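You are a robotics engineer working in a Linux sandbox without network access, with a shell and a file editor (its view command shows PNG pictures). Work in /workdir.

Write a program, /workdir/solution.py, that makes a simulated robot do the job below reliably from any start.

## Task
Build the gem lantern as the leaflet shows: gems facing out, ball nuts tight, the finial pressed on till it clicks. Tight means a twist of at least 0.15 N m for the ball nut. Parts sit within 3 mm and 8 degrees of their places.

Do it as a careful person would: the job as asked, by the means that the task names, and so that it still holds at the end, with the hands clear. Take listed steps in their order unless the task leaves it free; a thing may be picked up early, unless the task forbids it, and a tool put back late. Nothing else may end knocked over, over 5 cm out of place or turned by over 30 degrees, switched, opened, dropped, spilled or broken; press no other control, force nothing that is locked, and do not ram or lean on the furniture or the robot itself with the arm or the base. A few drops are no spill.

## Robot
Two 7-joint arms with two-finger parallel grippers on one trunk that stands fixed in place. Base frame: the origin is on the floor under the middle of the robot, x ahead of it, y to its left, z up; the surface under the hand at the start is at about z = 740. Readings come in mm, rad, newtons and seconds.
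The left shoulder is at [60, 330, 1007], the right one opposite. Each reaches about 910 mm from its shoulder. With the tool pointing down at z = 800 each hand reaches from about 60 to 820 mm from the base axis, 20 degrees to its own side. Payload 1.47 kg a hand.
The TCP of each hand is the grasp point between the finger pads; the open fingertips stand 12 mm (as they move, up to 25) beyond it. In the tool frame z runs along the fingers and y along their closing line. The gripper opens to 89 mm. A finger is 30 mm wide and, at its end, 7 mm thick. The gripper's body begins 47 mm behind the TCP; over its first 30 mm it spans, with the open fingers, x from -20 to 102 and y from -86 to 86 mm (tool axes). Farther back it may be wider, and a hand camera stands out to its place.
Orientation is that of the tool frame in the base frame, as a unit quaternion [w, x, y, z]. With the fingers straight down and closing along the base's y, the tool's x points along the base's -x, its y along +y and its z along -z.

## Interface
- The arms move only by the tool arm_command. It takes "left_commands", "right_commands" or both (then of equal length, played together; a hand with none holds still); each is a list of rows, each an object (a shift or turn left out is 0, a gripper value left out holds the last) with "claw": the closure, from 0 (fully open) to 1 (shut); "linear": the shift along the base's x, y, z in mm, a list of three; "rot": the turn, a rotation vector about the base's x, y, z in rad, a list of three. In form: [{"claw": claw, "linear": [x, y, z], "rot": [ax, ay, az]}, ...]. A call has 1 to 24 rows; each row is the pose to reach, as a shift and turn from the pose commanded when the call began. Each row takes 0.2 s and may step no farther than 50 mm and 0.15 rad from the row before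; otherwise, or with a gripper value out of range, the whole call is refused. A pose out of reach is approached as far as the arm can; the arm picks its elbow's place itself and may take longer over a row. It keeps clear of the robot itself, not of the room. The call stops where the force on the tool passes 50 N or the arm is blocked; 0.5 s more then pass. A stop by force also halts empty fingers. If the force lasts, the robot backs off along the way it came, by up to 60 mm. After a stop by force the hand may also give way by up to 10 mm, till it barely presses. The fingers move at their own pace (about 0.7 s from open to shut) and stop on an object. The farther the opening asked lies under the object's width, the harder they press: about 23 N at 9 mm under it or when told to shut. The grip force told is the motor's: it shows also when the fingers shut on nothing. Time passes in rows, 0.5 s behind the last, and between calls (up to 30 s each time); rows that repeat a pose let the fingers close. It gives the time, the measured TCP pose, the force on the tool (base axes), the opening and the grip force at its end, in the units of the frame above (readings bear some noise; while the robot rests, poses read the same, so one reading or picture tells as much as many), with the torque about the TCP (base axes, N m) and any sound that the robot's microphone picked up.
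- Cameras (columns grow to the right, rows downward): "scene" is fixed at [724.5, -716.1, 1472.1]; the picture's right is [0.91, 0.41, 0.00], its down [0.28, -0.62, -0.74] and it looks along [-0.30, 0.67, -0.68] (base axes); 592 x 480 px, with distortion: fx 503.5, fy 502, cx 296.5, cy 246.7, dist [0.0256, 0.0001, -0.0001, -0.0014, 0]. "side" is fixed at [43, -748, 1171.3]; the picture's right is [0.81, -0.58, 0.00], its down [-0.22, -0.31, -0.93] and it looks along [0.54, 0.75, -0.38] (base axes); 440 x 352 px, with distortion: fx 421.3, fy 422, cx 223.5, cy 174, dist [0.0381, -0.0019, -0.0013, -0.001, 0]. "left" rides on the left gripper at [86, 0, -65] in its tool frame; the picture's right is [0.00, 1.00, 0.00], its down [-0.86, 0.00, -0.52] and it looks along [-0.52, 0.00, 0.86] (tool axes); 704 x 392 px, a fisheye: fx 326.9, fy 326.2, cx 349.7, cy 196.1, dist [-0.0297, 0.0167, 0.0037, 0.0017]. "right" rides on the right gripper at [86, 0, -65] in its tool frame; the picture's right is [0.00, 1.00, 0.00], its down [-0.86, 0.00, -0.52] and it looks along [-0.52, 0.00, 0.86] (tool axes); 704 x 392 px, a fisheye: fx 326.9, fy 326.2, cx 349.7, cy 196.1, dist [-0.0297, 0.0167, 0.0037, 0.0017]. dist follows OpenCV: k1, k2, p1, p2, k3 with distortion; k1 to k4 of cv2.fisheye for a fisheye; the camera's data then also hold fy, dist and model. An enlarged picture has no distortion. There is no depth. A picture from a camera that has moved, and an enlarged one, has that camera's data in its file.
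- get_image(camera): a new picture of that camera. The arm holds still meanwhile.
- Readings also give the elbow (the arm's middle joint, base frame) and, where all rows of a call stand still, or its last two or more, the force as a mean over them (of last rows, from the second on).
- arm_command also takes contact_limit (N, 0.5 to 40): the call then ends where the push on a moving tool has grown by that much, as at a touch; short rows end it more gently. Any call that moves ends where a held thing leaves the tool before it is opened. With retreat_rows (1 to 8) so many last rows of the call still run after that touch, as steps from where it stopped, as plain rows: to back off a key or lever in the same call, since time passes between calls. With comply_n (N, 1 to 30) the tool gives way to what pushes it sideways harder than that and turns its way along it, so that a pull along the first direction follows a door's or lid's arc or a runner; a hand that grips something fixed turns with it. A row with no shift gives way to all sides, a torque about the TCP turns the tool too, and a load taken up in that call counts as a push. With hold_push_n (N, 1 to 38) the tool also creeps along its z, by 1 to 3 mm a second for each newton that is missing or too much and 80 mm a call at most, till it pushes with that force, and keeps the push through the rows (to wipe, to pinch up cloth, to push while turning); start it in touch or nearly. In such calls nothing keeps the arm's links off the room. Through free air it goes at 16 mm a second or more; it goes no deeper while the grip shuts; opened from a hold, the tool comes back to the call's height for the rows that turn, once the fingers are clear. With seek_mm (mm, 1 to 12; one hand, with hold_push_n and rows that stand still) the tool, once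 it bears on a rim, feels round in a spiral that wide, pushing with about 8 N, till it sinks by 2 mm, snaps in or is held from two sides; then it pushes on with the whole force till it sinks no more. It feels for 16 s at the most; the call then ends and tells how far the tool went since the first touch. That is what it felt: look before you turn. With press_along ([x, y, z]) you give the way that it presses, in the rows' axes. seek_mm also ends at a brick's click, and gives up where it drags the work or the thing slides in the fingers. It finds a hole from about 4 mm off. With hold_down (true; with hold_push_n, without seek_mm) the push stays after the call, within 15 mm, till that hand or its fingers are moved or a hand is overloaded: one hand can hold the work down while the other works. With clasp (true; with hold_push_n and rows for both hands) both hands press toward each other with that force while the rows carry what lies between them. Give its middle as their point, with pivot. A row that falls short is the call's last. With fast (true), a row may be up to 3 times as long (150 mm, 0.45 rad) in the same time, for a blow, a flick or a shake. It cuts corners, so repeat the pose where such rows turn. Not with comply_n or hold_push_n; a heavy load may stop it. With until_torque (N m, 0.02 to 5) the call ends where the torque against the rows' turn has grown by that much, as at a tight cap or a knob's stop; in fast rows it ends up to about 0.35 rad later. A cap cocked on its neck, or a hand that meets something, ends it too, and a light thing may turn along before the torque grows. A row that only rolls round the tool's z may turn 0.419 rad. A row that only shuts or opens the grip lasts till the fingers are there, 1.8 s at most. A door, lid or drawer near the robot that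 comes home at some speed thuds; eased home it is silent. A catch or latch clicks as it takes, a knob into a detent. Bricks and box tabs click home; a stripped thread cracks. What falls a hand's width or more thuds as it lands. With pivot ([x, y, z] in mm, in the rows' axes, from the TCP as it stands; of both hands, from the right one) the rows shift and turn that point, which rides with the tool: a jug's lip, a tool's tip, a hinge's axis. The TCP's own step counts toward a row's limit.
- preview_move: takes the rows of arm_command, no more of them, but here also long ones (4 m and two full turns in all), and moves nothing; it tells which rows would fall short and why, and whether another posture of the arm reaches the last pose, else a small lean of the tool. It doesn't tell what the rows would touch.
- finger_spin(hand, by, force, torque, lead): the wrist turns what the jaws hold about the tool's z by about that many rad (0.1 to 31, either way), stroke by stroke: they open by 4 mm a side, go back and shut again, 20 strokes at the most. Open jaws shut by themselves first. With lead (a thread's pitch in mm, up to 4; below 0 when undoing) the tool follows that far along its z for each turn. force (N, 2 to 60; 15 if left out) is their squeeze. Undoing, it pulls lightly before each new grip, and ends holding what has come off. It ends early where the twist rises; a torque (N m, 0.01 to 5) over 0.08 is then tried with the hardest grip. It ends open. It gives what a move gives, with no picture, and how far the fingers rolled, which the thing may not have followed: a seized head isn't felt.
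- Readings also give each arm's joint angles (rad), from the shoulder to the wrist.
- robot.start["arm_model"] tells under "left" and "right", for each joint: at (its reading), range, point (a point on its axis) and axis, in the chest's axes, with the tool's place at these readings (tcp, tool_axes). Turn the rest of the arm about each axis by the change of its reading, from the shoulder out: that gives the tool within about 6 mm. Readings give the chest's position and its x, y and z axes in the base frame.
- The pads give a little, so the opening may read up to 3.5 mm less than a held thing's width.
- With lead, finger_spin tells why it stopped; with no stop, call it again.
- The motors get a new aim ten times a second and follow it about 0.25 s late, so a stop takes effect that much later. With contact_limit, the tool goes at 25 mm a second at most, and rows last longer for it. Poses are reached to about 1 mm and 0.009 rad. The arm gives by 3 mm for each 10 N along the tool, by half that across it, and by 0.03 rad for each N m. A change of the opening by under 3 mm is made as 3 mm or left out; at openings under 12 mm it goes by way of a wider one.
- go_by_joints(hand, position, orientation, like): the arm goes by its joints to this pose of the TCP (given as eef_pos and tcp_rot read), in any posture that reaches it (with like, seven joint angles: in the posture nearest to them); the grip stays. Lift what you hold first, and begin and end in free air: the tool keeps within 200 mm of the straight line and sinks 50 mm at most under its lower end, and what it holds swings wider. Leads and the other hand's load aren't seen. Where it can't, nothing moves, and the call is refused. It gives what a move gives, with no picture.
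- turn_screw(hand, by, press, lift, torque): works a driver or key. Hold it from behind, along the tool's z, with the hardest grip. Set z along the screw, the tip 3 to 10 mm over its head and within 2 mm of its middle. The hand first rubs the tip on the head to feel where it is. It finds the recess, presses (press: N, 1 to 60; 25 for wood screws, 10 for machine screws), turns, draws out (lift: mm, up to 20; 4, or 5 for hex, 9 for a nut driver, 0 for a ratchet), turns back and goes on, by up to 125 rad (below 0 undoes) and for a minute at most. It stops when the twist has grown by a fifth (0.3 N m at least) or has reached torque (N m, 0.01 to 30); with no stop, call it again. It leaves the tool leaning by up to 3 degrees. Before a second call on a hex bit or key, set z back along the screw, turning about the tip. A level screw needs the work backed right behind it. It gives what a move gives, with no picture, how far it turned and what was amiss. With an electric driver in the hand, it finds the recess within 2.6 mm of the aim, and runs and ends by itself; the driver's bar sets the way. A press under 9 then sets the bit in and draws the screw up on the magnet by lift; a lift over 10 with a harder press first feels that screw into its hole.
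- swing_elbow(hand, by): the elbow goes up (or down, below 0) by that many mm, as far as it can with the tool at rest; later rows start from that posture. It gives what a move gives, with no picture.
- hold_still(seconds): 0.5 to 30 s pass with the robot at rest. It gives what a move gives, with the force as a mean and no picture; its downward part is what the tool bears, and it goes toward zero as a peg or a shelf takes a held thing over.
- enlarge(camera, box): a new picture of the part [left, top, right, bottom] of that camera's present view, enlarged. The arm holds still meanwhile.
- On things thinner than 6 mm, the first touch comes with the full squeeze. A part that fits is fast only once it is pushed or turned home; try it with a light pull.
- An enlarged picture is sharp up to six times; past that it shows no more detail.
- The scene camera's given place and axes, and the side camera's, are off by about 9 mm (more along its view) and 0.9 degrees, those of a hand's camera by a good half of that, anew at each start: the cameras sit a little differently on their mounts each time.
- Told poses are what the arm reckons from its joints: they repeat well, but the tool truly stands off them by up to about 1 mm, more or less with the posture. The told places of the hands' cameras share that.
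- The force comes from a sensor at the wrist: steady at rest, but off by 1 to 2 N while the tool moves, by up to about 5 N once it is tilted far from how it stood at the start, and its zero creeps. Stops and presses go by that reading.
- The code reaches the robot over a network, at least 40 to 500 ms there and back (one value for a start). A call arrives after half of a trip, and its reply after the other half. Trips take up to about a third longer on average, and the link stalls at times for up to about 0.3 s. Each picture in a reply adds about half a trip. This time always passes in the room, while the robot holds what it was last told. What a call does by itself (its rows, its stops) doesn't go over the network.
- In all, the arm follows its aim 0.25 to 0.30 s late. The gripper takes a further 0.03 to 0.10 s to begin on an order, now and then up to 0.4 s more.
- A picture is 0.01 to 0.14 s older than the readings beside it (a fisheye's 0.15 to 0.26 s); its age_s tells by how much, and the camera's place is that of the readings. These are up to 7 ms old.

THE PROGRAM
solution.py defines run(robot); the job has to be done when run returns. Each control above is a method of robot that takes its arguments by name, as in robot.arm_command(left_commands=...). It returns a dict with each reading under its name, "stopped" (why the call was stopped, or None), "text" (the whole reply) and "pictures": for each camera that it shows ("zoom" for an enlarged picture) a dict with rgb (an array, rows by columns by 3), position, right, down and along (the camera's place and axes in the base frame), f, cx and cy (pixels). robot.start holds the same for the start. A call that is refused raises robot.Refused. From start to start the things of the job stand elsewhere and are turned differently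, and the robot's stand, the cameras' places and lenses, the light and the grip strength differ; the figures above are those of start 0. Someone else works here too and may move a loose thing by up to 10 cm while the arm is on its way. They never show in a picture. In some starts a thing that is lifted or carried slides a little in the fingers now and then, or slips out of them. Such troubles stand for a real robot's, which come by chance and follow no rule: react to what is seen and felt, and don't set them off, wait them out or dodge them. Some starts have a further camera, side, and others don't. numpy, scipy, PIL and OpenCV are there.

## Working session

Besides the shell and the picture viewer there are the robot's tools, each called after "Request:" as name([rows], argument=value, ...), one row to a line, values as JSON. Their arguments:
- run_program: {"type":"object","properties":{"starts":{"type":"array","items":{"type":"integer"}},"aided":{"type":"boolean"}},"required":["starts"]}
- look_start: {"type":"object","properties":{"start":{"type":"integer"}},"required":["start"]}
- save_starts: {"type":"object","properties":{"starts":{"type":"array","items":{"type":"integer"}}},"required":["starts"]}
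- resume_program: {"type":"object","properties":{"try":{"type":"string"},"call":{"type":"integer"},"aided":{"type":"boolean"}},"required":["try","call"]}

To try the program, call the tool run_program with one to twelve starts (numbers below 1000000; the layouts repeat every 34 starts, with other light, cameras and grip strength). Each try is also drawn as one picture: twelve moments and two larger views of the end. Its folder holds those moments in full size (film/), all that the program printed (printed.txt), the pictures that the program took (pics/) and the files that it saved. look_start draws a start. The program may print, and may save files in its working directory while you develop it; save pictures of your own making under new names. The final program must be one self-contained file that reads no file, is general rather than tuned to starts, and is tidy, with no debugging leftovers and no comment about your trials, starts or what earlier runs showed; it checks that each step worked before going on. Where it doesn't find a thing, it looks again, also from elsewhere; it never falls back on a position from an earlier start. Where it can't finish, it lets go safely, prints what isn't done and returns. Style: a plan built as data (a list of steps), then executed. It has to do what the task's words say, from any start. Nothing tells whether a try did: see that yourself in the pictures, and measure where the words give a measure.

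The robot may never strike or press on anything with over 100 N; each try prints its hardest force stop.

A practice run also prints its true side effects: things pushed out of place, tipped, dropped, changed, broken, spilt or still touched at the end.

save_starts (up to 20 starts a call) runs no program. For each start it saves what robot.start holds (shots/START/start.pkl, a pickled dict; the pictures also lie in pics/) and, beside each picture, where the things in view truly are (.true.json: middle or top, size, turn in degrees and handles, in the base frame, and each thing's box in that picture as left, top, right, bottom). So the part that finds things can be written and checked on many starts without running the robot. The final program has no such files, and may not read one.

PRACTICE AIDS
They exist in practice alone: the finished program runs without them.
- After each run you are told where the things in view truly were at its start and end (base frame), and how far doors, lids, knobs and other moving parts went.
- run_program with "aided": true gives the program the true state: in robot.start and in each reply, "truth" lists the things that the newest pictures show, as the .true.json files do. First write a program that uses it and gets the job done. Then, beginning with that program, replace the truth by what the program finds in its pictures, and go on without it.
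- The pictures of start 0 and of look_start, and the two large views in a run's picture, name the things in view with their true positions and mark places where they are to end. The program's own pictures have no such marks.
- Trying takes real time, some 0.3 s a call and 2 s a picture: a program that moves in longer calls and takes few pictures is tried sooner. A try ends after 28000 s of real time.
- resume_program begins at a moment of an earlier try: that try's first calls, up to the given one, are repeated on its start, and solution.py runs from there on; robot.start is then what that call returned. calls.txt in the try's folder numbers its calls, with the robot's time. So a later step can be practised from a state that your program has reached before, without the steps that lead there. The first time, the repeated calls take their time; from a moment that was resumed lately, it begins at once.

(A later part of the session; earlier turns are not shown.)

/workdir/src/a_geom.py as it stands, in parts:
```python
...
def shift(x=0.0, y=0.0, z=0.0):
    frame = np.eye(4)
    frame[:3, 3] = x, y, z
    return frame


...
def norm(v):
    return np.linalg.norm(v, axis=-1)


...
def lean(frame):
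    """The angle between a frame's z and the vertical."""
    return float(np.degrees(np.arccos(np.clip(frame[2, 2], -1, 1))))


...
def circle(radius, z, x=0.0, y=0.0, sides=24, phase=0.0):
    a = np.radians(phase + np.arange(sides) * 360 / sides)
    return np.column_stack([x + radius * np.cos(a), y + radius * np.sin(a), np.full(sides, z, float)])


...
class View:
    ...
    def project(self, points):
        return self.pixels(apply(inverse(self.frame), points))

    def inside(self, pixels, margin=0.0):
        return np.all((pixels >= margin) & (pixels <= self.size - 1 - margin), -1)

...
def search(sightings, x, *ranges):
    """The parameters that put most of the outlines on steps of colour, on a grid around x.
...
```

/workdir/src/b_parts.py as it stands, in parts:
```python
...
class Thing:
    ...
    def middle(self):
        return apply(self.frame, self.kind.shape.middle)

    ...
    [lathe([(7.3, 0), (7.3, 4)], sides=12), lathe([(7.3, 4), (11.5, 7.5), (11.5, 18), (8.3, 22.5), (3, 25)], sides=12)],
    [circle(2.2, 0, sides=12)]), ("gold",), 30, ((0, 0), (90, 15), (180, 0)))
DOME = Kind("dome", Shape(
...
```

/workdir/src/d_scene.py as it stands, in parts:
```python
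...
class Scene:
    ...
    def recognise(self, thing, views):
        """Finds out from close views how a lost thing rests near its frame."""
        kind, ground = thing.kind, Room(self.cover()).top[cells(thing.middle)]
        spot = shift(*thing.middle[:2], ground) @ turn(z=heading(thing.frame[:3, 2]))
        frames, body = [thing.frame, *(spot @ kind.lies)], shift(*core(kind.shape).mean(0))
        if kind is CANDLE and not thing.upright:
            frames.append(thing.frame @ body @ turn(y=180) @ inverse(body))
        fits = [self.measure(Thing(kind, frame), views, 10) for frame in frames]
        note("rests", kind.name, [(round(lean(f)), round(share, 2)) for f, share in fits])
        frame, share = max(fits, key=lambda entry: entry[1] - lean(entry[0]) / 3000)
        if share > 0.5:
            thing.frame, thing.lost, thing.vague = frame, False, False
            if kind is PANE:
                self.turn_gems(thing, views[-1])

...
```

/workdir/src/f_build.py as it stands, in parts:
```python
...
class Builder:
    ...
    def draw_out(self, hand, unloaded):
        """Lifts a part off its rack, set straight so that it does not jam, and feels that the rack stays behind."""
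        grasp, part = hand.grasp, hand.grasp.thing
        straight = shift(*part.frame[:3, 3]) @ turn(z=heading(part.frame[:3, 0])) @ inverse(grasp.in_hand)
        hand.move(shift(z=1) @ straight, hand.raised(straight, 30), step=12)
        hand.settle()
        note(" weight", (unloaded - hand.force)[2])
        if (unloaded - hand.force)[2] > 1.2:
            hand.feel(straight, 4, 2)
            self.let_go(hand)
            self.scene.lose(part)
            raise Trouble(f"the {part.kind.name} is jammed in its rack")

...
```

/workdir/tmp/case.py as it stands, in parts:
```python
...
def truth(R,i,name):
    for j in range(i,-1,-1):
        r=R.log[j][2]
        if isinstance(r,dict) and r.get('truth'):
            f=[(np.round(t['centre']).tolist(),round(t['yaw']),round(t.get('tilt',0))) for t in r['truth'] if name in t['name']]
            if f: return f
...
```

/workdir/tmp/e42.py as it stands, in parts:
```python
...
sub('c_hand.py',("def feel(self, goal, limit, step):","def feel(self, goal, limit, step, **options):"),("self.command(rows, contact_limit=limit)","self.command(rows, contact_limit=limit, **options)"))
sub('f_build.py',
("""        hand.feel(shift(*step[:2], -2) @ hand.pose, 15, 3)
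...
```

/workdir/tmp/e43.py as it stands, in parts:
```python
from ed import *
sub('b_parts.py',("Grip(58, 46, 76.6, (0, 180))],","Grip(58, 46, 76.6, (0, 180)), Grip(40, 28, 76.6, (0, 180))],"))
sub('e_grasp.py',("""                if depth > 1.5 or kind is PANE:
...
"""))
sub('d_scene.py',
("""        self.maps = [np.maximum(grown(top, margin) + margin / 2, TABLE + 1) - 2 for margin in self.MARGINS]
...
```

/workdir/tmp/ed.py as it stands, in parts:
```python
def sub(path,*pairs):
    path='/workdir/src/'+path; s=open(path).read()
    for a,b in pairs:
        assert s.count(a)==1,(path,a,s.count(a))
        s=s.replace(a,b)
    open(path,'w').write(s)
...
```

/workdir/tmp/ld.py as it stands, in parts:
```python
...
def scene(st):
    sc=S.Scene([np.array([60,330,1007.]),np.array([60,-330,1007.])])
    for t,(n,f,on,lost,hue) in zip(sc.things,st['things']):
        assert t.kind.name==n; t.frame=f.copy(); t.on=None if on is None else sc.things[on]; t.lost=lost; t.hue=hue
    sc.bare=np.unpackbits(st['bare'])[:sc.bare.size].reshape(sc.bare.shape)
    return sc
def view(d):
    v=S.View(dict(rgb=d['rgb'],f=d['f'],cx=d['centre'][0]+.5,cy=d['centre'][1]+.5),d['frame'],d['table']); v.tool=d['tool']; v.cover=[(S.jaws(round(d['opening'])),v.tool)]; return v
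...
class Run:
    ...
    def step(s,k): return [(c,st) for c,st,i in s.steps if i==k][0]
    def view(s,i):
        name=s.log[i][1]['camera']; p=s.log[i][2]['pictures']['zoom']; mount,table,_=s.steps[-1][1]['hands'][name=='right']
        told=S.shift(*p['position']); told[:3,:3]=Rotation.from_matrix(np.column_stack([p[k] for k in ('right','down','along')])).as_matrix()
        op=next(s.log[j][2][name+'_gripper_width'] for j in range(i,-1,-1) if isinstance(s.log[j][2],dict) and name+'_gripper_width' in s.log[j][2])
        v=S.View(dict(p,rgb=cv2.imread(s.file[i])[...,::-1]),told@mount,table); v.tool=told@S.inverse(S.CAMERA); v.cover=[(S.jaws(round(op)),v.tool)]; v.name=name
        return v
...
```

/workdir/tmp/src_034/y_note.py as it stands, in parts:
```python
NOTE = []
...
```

```bash
cd /workdir; grep -v '^drag' runs/036_start369/notes.txt | awk '/STEP 3/{p=1} /STEP 4/{exit} p' | cut -c1-175; grep -h '^ set ' runs/03[0156]_*/notes.txt | awk '{print $2, $NF}' | tr -d ']' | awk '{k=$1; v=($2==""?$3:$2); n[k]++; s[k]=s[k]" "v} END{for(k in n) print k,n[k],s[k]}'
```

```text
STEP 3 72 fit_part 37
plan holder 7.4 ('right', 44, 30) (array([468.,  -2.]), 0)
see holder right [ 826.61 -180.46  740.  ] [-0.4  -2.88  0.  ] 0.0 0.93 d004
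see holder right [ 826.67 -180.26  740.83] [0.06 0.2  0.83] 0.0 0.98 d005
 grip 44.0 [-0.1  0.   0. ] 23.8 30.24
 set holder [ 0.8 -0.1  0.8]
plan holder 1.02 ('left', 44, 0) None
rests holder [(0, (0.91)), (0, (0.9)), (90, (0.38)), (90, (0.33)), (90, (0.36)), (90, (0.36)), (90, (0.38)), (90, (0.34)), (90, (0.45)), (90, (0.37)), (180, (0.99))]
examined [468.01  -1.51 756.  ] 180.0 d006
plan holder 38.41 ('right', 44, 55) (array([480., -90.]), 90)
see holder right [467.94  -2.54 772.  ] [-0.07 -1.02  0.  ] 180.0 1.0 d007
see holder right [467.91  -2.81 772.58] [-0.04 -0.27  0.58] 180.0 1.0 d008
 grip 43.5 [-0.1 -0.4 -0.1] 21.9 54.96
 set holder [0.08 0.8  4.29]
plan holder 9.22 ('right', 44, 55) (array([468.,   0.]), 0)
rests holder [(90, (0.16)), (0, (0.11)), (90, (0.2)), (90, (0.12)), (90, (0.24)), (90, (0.24)), (90, (0.23)), (90, (0.18)), (90, (0.24)), (90, (0.17)), (180, (0.18))]
examined [464. -90. 762.] 90.0 d009
TROUBLE 299.9 the holder is no longer where it was
holder [((0.81), (0.84), [454.0, -119.0], 90), ((0.36), (0.77), [470.0, -117.0], 180), ((0.3), (0.77), [471.0, -121.0], 0)]
plan holder 9.06 ('right', 44, 35) (array([454.,  42.]), 0)
rests holder [(90, (0.95)), (0, (0.48)), (90, (0.95)), (90, (0.36)), (90, (0.47)), (90, (0.35)), (90, (0.9)), (90, (0.39)), (90, (0.45)), (90, (0.36)), (180, (0.53))]
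examined [ 470.24 -119.05  762.  ] 90.0 d010
plan holder 9.06 ('right', 44, 35) (array([454.,  42.]), 0)
see holder right [ 453.74 -118.24  762.  ] [-0.5   0.89  0.  ] 90.0 0.87 d011
see holder right [ 454.21 -118.27  762.51] [ 0.46 -0.03  0.51] 90.0 0.82 d012
 grip 43.2 [ 0.2 -0.5  0.4] 21.9 34.66
 set holder [0.68 0.42 0.45]
plan holder 1.02 ('left', 44, 0) None
rests holder [(0, (0.99)), (0, (1.0)), (90, (0.57)), (90, (0.61)), (90, (0.54)), (90, (0.51)), (90, (0.54)), (90, (0.64)), (90, (0.54)), (90, (0.5)), (180, (0.99))]
examined [455.61  42.56 756.  ] 0.0 d013
plan holder 1.02 ('left', 44, 0) None
see holder left [455.65  42.84 740.  ] [0.03 0.27 0.  ] 0.0 0.97 d014
see holder left [455.39  42.82 740.05] [-0.26 -0.01  0.05] 0.0 0.99 d015
 grip 42.9 [ 0.2 -0.3 -0.1] 20.8 0.34
 align [ 0.24  0.53 -0.52  0.06 -0.11  0.15 -1.13  0.07  0.11  0.16  0.05  0.   -0.07 -0.64 -1.51] [0.8  0.8  0.8  0.93] d016
 close [-0.21 -0.11 -0.5   0.    0.    0.04  0.08 -0.03 -0.05  0.04 -0.02  0.   -0.15 -0.31 -1.86] [0.93 0.85 0.92 0.95] d017
  down holder [0. 0.] [-0.    0.29  0.27] [0.9 0.1 1.3]
see holder left [646.96 155.79 758.32] [0.19 0.63 0.23] 0.0 0.97 d018
finial 10  4.28 4.58 4.88 4.78 4.78 4.58 5.18 3.98 5.28 5.18
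nut 5  0.87 0.18 0.47 1.07 0.48
candle 3  1.35 -0.35 
holder 14  0.34 0.89 -0.06 1.39 2.81 0.89 0.94 -0.11 0.84 0.04 0.84 0.8 4.29 0.45
pane 1  0.07
```

```bash
cd /workdir; grep -H '^rests holder' runs/*/notes.txt | sed 's/runs.//; s/.notes.txt:rests holder//' | python3 -c "
import sys,re
for l in sys.stdin:
    v=[(int(a),float(b)) for a,b in re.findall(r'\((\d+), \(?([\d.]+)\)',l)]
    print(l.split()[0],{t:max([s for a,s in v if a==t],default=0) for t in (0,90,180)})
" | tr '\n' ' ' | fold -w 220; echo; grep -H '^rests nut' runs/*/notes.txt | sed 's/runs.//; s/.notes.txt:rests nut//' | python3 -c "
import sys,re
for l in sys.stdin:
    v=[(int(a),float(b)) for a,b in re.findall(r'\((\d+), \(?([\d.]+)\)',l)]
    if max(s for a,s in v)<0.88: print(l.split()[0],{t:max([s for a,s in v if a==t],default=0) for t in (0,90,180)})
"; grep -c '^rests nut' runs/*/notes.txt | awk -F: '{s+=$2} END{print s}'
```

```text
030_start191 {0: 0.99, 90: 0.62, 180: 1.0} 030_start197 {0: 0.77, 90: 0.75, 180: 0.74} 031_start200 {0: 0.98, 90: 0.47, 180: 0.99} 031_start201 {0: 0.97, 90: 0.55, 180: 0.98} 031_start204 {0: 0.7, 90: 0.53, 180: 0.76} 03
1_start204 {0: 0.3, 90: 0.67, 180: 0.34} 031_start204 {0: 0.86, 90: 0.55, 180: 0.82} 031_start225 {0: 0.99, 90: 0.52, 180: 1.0} 032_start240 {0: 0.52, 90: 0.83, 180: 0.53} 032_start240 {0: 0.47, 90: 0.9, 180: 0.4} 032_st
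art240 {0: 0.99, 90: 0.66, 180: 0.99} 032_start262 {0: 0.99, 90: 0.41, 180: 1.0} 034_start242 {0: 0.91, 90: 0.58, 180: 0.94} 034_start249 {0: 0.98, 90: 0.43, 180: 1.0} 034_start253 {0: 0.98, 90: 0.65, 180: 1.0} 034_start
253 {0: 0.98, 90: 0.66, 180: 1.0} 034_start256 {0: 0.98, 90: 0.66, 180: 0.97} 034_start264 {0: 0.99, 90: 0.53, 180: 0.99} 034_start269 {0: 0.94, 90: 0.56, 180: 0.99} 034_start269 {0: 0.99, 90: 0.48, 180: 0.98} 035_start3
06 {0: 0.99, 90: 0.53, 180: 0.99} 035_start327 {0: 0.94, 90: 0.6, 180: 0.92} 035_start328 {0: 0.32, 90: 0.29, 180: 0.39} 035_start328 {0: 0.22, 90: 0.27, 180: 0.28} 035_start328 {0: 0.22, 90: 0.3, 180: 0.26} 035_start328
 {0: 0.33, 90: 0.27, 180: 0.42} 035_start337 {0: 0.95, 90: 0.47, 180: 0.92} 036_start344 {0: 0.99, 90: 0.55, 180: 1.0} 036_start363 {0: 0.94, 90: 0.57, 180: 0.97} 036_start369 {0: 0.91, 90: 0.45, 180: 0.99} 036_start369 
{0: 0.11, 90: 0.24, 180: 0.18} 036_start369 {0: 0.48, 90: 0.95, 180: 0.53} 036_start369 {0: 1.0, 90: 0.64, 180: 0.99} 
030_start185 {0: 0.84, 90: 0.61, 180: 0.44}
030_start189 {0: 0.61, 90: 0.87, 180: 0.37}
030_start198 {0: 0.86, 90: 0.62, 180: 0.67}
034_start245 {0: 0.87, 90: 0.59, 180: 0.62}
034_start245 {0: 0.84, 90: 0.65, 180: 0.66}
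034_start256 {0: 0.51, 90: 0.3, 180: 0.3}
034_start256 {0: 0.82, 90: 0.67, 180: 0.73}
034_start264 {0: 0.69, 90: 0.66, 180: 0.4}
034_start264 {0: 0.34, 90: 0.34, 180: 0.2}
034_start269 {0: 0.49, 90: 0.61, 180: 0.53}
034_start269 {0: 0.62, 90: 0.57, 180: 0.52}
034_start269 {0: 0.71, 90: 0.63, 180: 0.53}
035_start309 {0: 0.82, 90: 0.5, 180: 0.64}
036_start341 {0: 0.7, 90: 0.61, 180: 0.45}
61
```

```bash
cd /workdir/tmp; cat > e.py <<'E'
from ed import *
sub('b_parts.py',('''    [circle(2.2, 0, sides=12)]), ("gold",), 30, ((0, 0), (90, 15), (180, 0)))''',
'''    [circle(2.2, 0, sides=12)]), ("gold",), 30, ((0, 0), (90, 15), (180, 0), (62, 15), (126, 15), (155, 15)))'''))
sub('d_scene.py',('lean(entry[0]) / 3000','lean(entry[0]) / 1500'))
sub('f_build.py',('(unloaded - hand.force)[2] > 1.2','(unloaded - hand.force)[2] > 1.4'))
E
python3 e.py; cd ..; ./mk.sh; cd tmp; cat > ex.py <<'E'
from case import *
import re,time
def examined(run,kind):
    R=Run(run); lines=open(R.dir+'/notes.txt').read().split('\n'); step=0; used=set()
    for a,b in zip(lines,lines[1:]):
        if a.startswith('STEP'): step=int(a.split()[1])
        if a.startswith('rests '+kind.name):
            p=np.array([float(x) for x in re.search(r'\[(.*?)\]',b).group(1).split()]); c,st=R.step(step)
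            for i,j in zip(R.looks,R.looks[1:]):
                if i<c or i in used or R.log[i][1]['camera']!=R.log[j][1]['camera']: continue
                pi,pj=[R.log[k][2]['pictures']['zoom'] for k in (i,j)]
                if min(pi['f'],pj['f'])<700 or R.log[j-1][2][R.log[j][1]['camera']+'_gripper_width']<85: continue
                vs=[R.view(i),R.view(j)]
                if all(v.inside(v.project(p),100) for v in vs):
                    used|={i,j}; sc=scene(st)
                    th=min([t for t in sc.things if t.kind is kind and t.on is not sc.base],key=lambda t:np.linalg.norm(t.middle-p))
                    th.lost=True; th.frame=S.shift(p[0],p[1],p[2]-kind.shape.middle[2]); yield R,j,sc,th,vs,p,a; break
if __name__=='__main__':
    ims=[]
    for run in sys.argv[1:]:
        for R,j,sc,th,vs,p,old in examined(run,S.NUT):
            S.NOTE.clear(); t0=time.time(); sc.recognise(th,vs)
            v=[(int(a),float(b)) for a,b in re.findall(r'\((\d+), \(?([\d.]+)\)',S.NOTE[-1])]
            tr=[t for t in truth(R,j,'nut') or [] if np.linalg.norm(np.array(t[0])-p)<25]
            print(run,p.round(),{t:max(s for a,s in v if a==t) for t in sorted({a for a,s in v})},'->',round(S.lean(th.frame)),th.lost,tr,round(time.time()-t0,1),flush=True)
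E
(python3 ex.py 036_start341 034_start264 034_start269 034_start256 > r1.txt & python3 ex.py 034_start245 030_start189 030_start198 035_start309 030_start185 > r2.txt; wait); cat r1.txt r2.txt
```

```text
036_start341 [ 790. -131.  751.] {0: 0.66, 62: 0.66, 90: 0.93, 126: 0.61, 155: 0.51, 180: 0.42} -> 90 False [] 11.1
036_start341 [ 778. -111.  752.] {0: 0.7, 62: 0.58, 90: 0.62, 126: 0.5, 155: 0.76, 180: 0.47} -> 0 False [] 11.3
034_start264 [ 592. -143.  752.] {0: 0.91, 62: 0.7, 90: 0.49, 126: 0.5, 155: 0.51, 180: 0.61} -> 0 False [([592.0, -145.0, 752.0], 135, 0)] 10.5
034_start264 [ 666. -354.  752.] {0: 0.99, 62: 0.7, 90: 0.57, 126: 0.54, 155: 0.5, 180: 0.68} -> 0 False [([666.0, -355.0, 752.0], -3, 0)] 11.6
034_start264 [ 704. -137.  752.] {0: 0.93, 62: 0.71, 90: 0.53, 126: 0.5, 155: 0.5, 180: 0.65} -> 0 False [] 11.1
034_start264 [758. 145. 751.] {0: 0.61, 62: 0.55, 90: 0.87, 126: 0.49, 155: 0.46, 180: 0.37} -> 90 False [([759.0, 145.0, 752.0], 165, 90)] 9.1
034_start264 [751.  91. 752.] {0: 0.72, 62: 0.59, 90: 0.96, 126: 0.65, 155: 0.52, 180: 0.39} -> 90 False [([752.0, 93.0, 751.0], -157, 90)] 11.4
034_start264 [751.  92. 751.] {0: 0.66, 62: 0.66, 90: 0.92, 126: 0.56, 155: 0.57, 180: 0.44} -> 90 False [([752.0, 92.0, 751.0], -158, 90)] 11.3
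034_start264 [739.  52. 751.] {0: 0.73, 62: 0.69, 90: 0.98, 126: 0.59, 155: 0.59, 180: 0.51} -> 90 False [([740.0, 52.0, 751.0], -140, 90)] 11.6
034_start264 [ 536. -162.  751.] {0: 0.34, 62: 0.39, 90: 0.33, 126: 0.27, 155: 0.31, 180: 0.2} -> 0 True [([537.0, -145.0, 752.0], -91, 90)] 11.5
034_start264 [ 536. -144.  751.] {0: 0.61, 62: 0.61, 90: 0.95, 126: 0.51, 155: 0.49, 180: 0.34} -> 90 False [([537.0, -145.0, 752.0], -91, 90)] 11.3
034_start264 [ 455. -176.  752.] {0: 0.97, 62: 0.69, 90: 0.51, 126: 0.48, 155: 0.48, 180: 0.63} -> 0 False [([455.0, -177.0, 752.0], -110, 0)] 11.7
034_start269 [ 577. -242.  752.] {0: 0.93, 62: 0.73, 90: 0.52, 126: 0.58, 155: 0.54, 180: 0.67} -> 0 False [([576.0, -242.0, 752.0], 177, 0)] 11.4
034_start269 [ 571. -310.  752.] {0: 0.96, 62: 0.72, 90: 0.58, 126: 0.6, 155: 0.56, 180: 0.69} -> 0 False [] 9.1
034_start269 [757. -97. 751.] {0: 0.59, 62: 0.62, 90: 0.61, 126: 0.49, 155: 0.77, 180: 0.5} -> 155 False [([758.0, -97.0, 753.0], -49, 158)] 11.4
034_start269 [ 477. -162.  752.] {0: 0.61, 62: 0.67, 90: 0.63, 126: 0.55, 155: 0.85, 180: 0.54} -> 155 False [([477.0, -163.0, 753.0], -84, 158)] 11.7
034_start269 [ 848. -105.  752.] {0: 0.95, 62: 0.66, 90: 0.64, 126: 0.53, 155: 0.58, 180: 0.82} -> 0 False [([848.0, -106.0, 752.0], -71, 180)] 8.4
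034_start269 [848. -92. 752.] {0: 0.73, 62: 0.74, 90: 0.72, 126: 0.94, 155: 0.66, 180: 0.53} -> 126 False [([847.0, -92.0, 753.0], -35, 125)] 9.0
034_start269 [751. -84. 751.] {0: 0.78, 62: 0.71, 90: 0.92, 126: 0.57, 155: 0.54, 180: 0.46} -> 90 False [([751.0, -85.0, 752.0], -147, 90)] 11.2
034_start269 [ 476. -154.  751.] {0: 0.72, 62: 0.69, 90: 0.93, 126: 0.58, 155: 0.55, 180: 0.45} -> 90 False [([475.0, -154.0, 751.0], -90, 90)] 11.2
034_start269 [ 567. -142.  752.] {0: 0.95, 62: 0.73, 90: 0.58, 126: 0.59, 155: 0.58, 180: 0.67} -> 0 False [([566.0, -142.0, 752.0], -15, 0)] 9.1
034_start256 [633.   9. 752.] {0: 0.94, 62: 0.75, 90: 0.66, 126: 0.67, 155: 0.6, 180: 0.69} -> 0 False [([633.0, 9.0, 752.0], 57, 0)] 6.7
034_start256 [ 690. -251.  752.] {0: 0.91, 62: 0.74, 90: 0.64, 126: 0.6, 155: 0.56, 180: 0.69} -> 0 False [([690.0, -251.0, 752.0], 85, 0)] 9.2
034_start256 [ 665. -122.  752.] {0: 0.51, 62: 0.42, 90: 0.33, 126: 0.33, 155: 0.3, 180: 0.34} -> 0 False [] 8.5
034_start256 [ 590. -139.  752.] {0: 0.98, 62: 0.69, 90: 0.6, 126: 0.62, 155: 0.57, 180: 0.64} -> 0 False [] 8.4
034_start256 [735. 111. 752.] {0: 0.83, 62: 0.74, 90: 0.65, 126: 0.72, 155: 0.59, 180: 0.74} -> 0 False [([735.0, 111.0, 752.0], -173, 0)] 10.0
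034_start256 [736. 109. 752.] {0: 0.89, 62: 0.77, 90: 0.59, 126: 0.71, 155: 0.63, 180: 0.74} -> 0 False [([736.0, 109.0, 752.0], -166, 0)] 7.3
034_start245 [517.  91. 752.] {0: 0.93, 62: 0.74, 90: 0.65, 126: 0.69, 155: 0.64, 180: 0.62} -> 0 False [([516.0, 92.0, 752.0], 162, 0)] 10.2
034_start245 [463.  92. 752.] {0: 0.97, 62: 0.77, 90: 0.67, 126: 0.72, 155: 0.65, 180: 0.64} -> 0 False [([461.0, 92.0, 752.0], 7, 0)] 11.0
034_start245 [ 650. -273.  752.] {0: 0.9, 62: 0.7, 90: 0.59, 126: 0.61, 155: 0.56, 180: 0.64} -> 0 False [] 10.4
034_start245 [ 654. -135.  752.] {0: 0.84, 62: 0.73, 90: 0.62, 126: 0.6, 155: 0.57, 180: 0.67} -> 0 False [([654.0, -134.0, 752.0], 162, 0)] 10.4
030_start189 [627. -32. 751.] {0: 0.65, 62: 0.7, 90: 0.87, 126: 0.55, 155: 0.45, 180: 0.34} -> 90 False [] 11.5
030_start189 [432.   6. 751.] {0: 0.63, 62: 0.61, 90: 0.92, 126: 0.6, 155: 0.5, 180: 0.41} -> 90 False [] 9.4
030_start189 [449. -74. 752.] {0: 0.94, 62: 0.69, 90: 0.52, 126: 0.5, 155: 0.47, 180: 0.65} -> 0 False [] 9.5
030_start198 [623. 105. 752.] {0: 0.87, 62: 0.77, 90: 0.64, 126: 0.65, 155: 0.56, 180: 0.67} -> 0 False [] 9.1
030_start198 [ 662. -124.  752.] {0: 0.93, 62: 0.69, 90: 0.5, 126: 0.49, 155: 0.49, 180: 0.61} -> 0 False [] 11.4
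030_start198 [ 771. -194.  751.] {0: 0.76, 62: 0.63, 90: 0.92, 126: 0.56, 155: 0.52, 180: 0.39} -> 90 False [] 8.3
030_start198 [420. -30. 752.] {0: 0.95, 62: 0.74, 90: 0.57, 126: 0.59, 155: 0.58, 180: 0.69} -> 0 False [] 10.3
035_start309 [ 485. -201.  752.] {0: 0.81, 62: 0.71, 90: 0.5, 126: 0.55, 155: 0.52, 180: 0.66} -> 0 False [] 11.2
035_start309 [ 642. -171.  752.] {0: 0.94, 62: 0.71, 90: 0.56, 126: 0.58, 155: 0.5, 180: 0.54} -> 0 False [] 10.7
035_start309 [ 397. -309.  752.] {0: 0.93, 62: 0.69, 90: 0.55, 126: 0.52, 155: 0.53, 180: 0.66} -> 0 False [] 12.4
035_start309 [ 663. -219.  752.] {0: 0.96, 62: 0.72, 90: 0.53, 126: 0.55, 155: 0.56, 180: 0.64} -> 0 False [] 11.3
030_start185 [559.  82. 752.] {0: 0.81, 62: 0.72, 90: 0.59, 126: 0.53, 155: 0.46, 180: 0.48} -> 0 False [] 9.8
```

```bash
cd /workdir && ls && wc -l src/*.py
```

```text
al.py
calls.py
dbg.py
dn.py
fake.py
final.py
jj.py
mk.sh
mkfinal.py
mont.py
nt.sh
pics
replay.py
res.py
runs
shots
slips.py
solution.py
sp.py
src
st.py
start0
tmp
tr.py
   327 src/a_geom.py
   150 src/b_parts.py
   238 src/c_hand.py
   337 src/d_scene.py
    58 src/devlib.py
    37 src/e1.py
    32 src/e2.py
    24 src/e3.py
    22 src/e4.py
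    10 src/e5.py
    14 src/e6.py
    12 src/e7.py
    12 src/e8.py
   196 src/e_grasp.py
   544 src/f_build.py
    48 src/g_plan.py
    28 src/x_drop.py
    19 src/x_slip.py
    14 src/y_note.py
    44 src/z_rec.py
  2166 total
```

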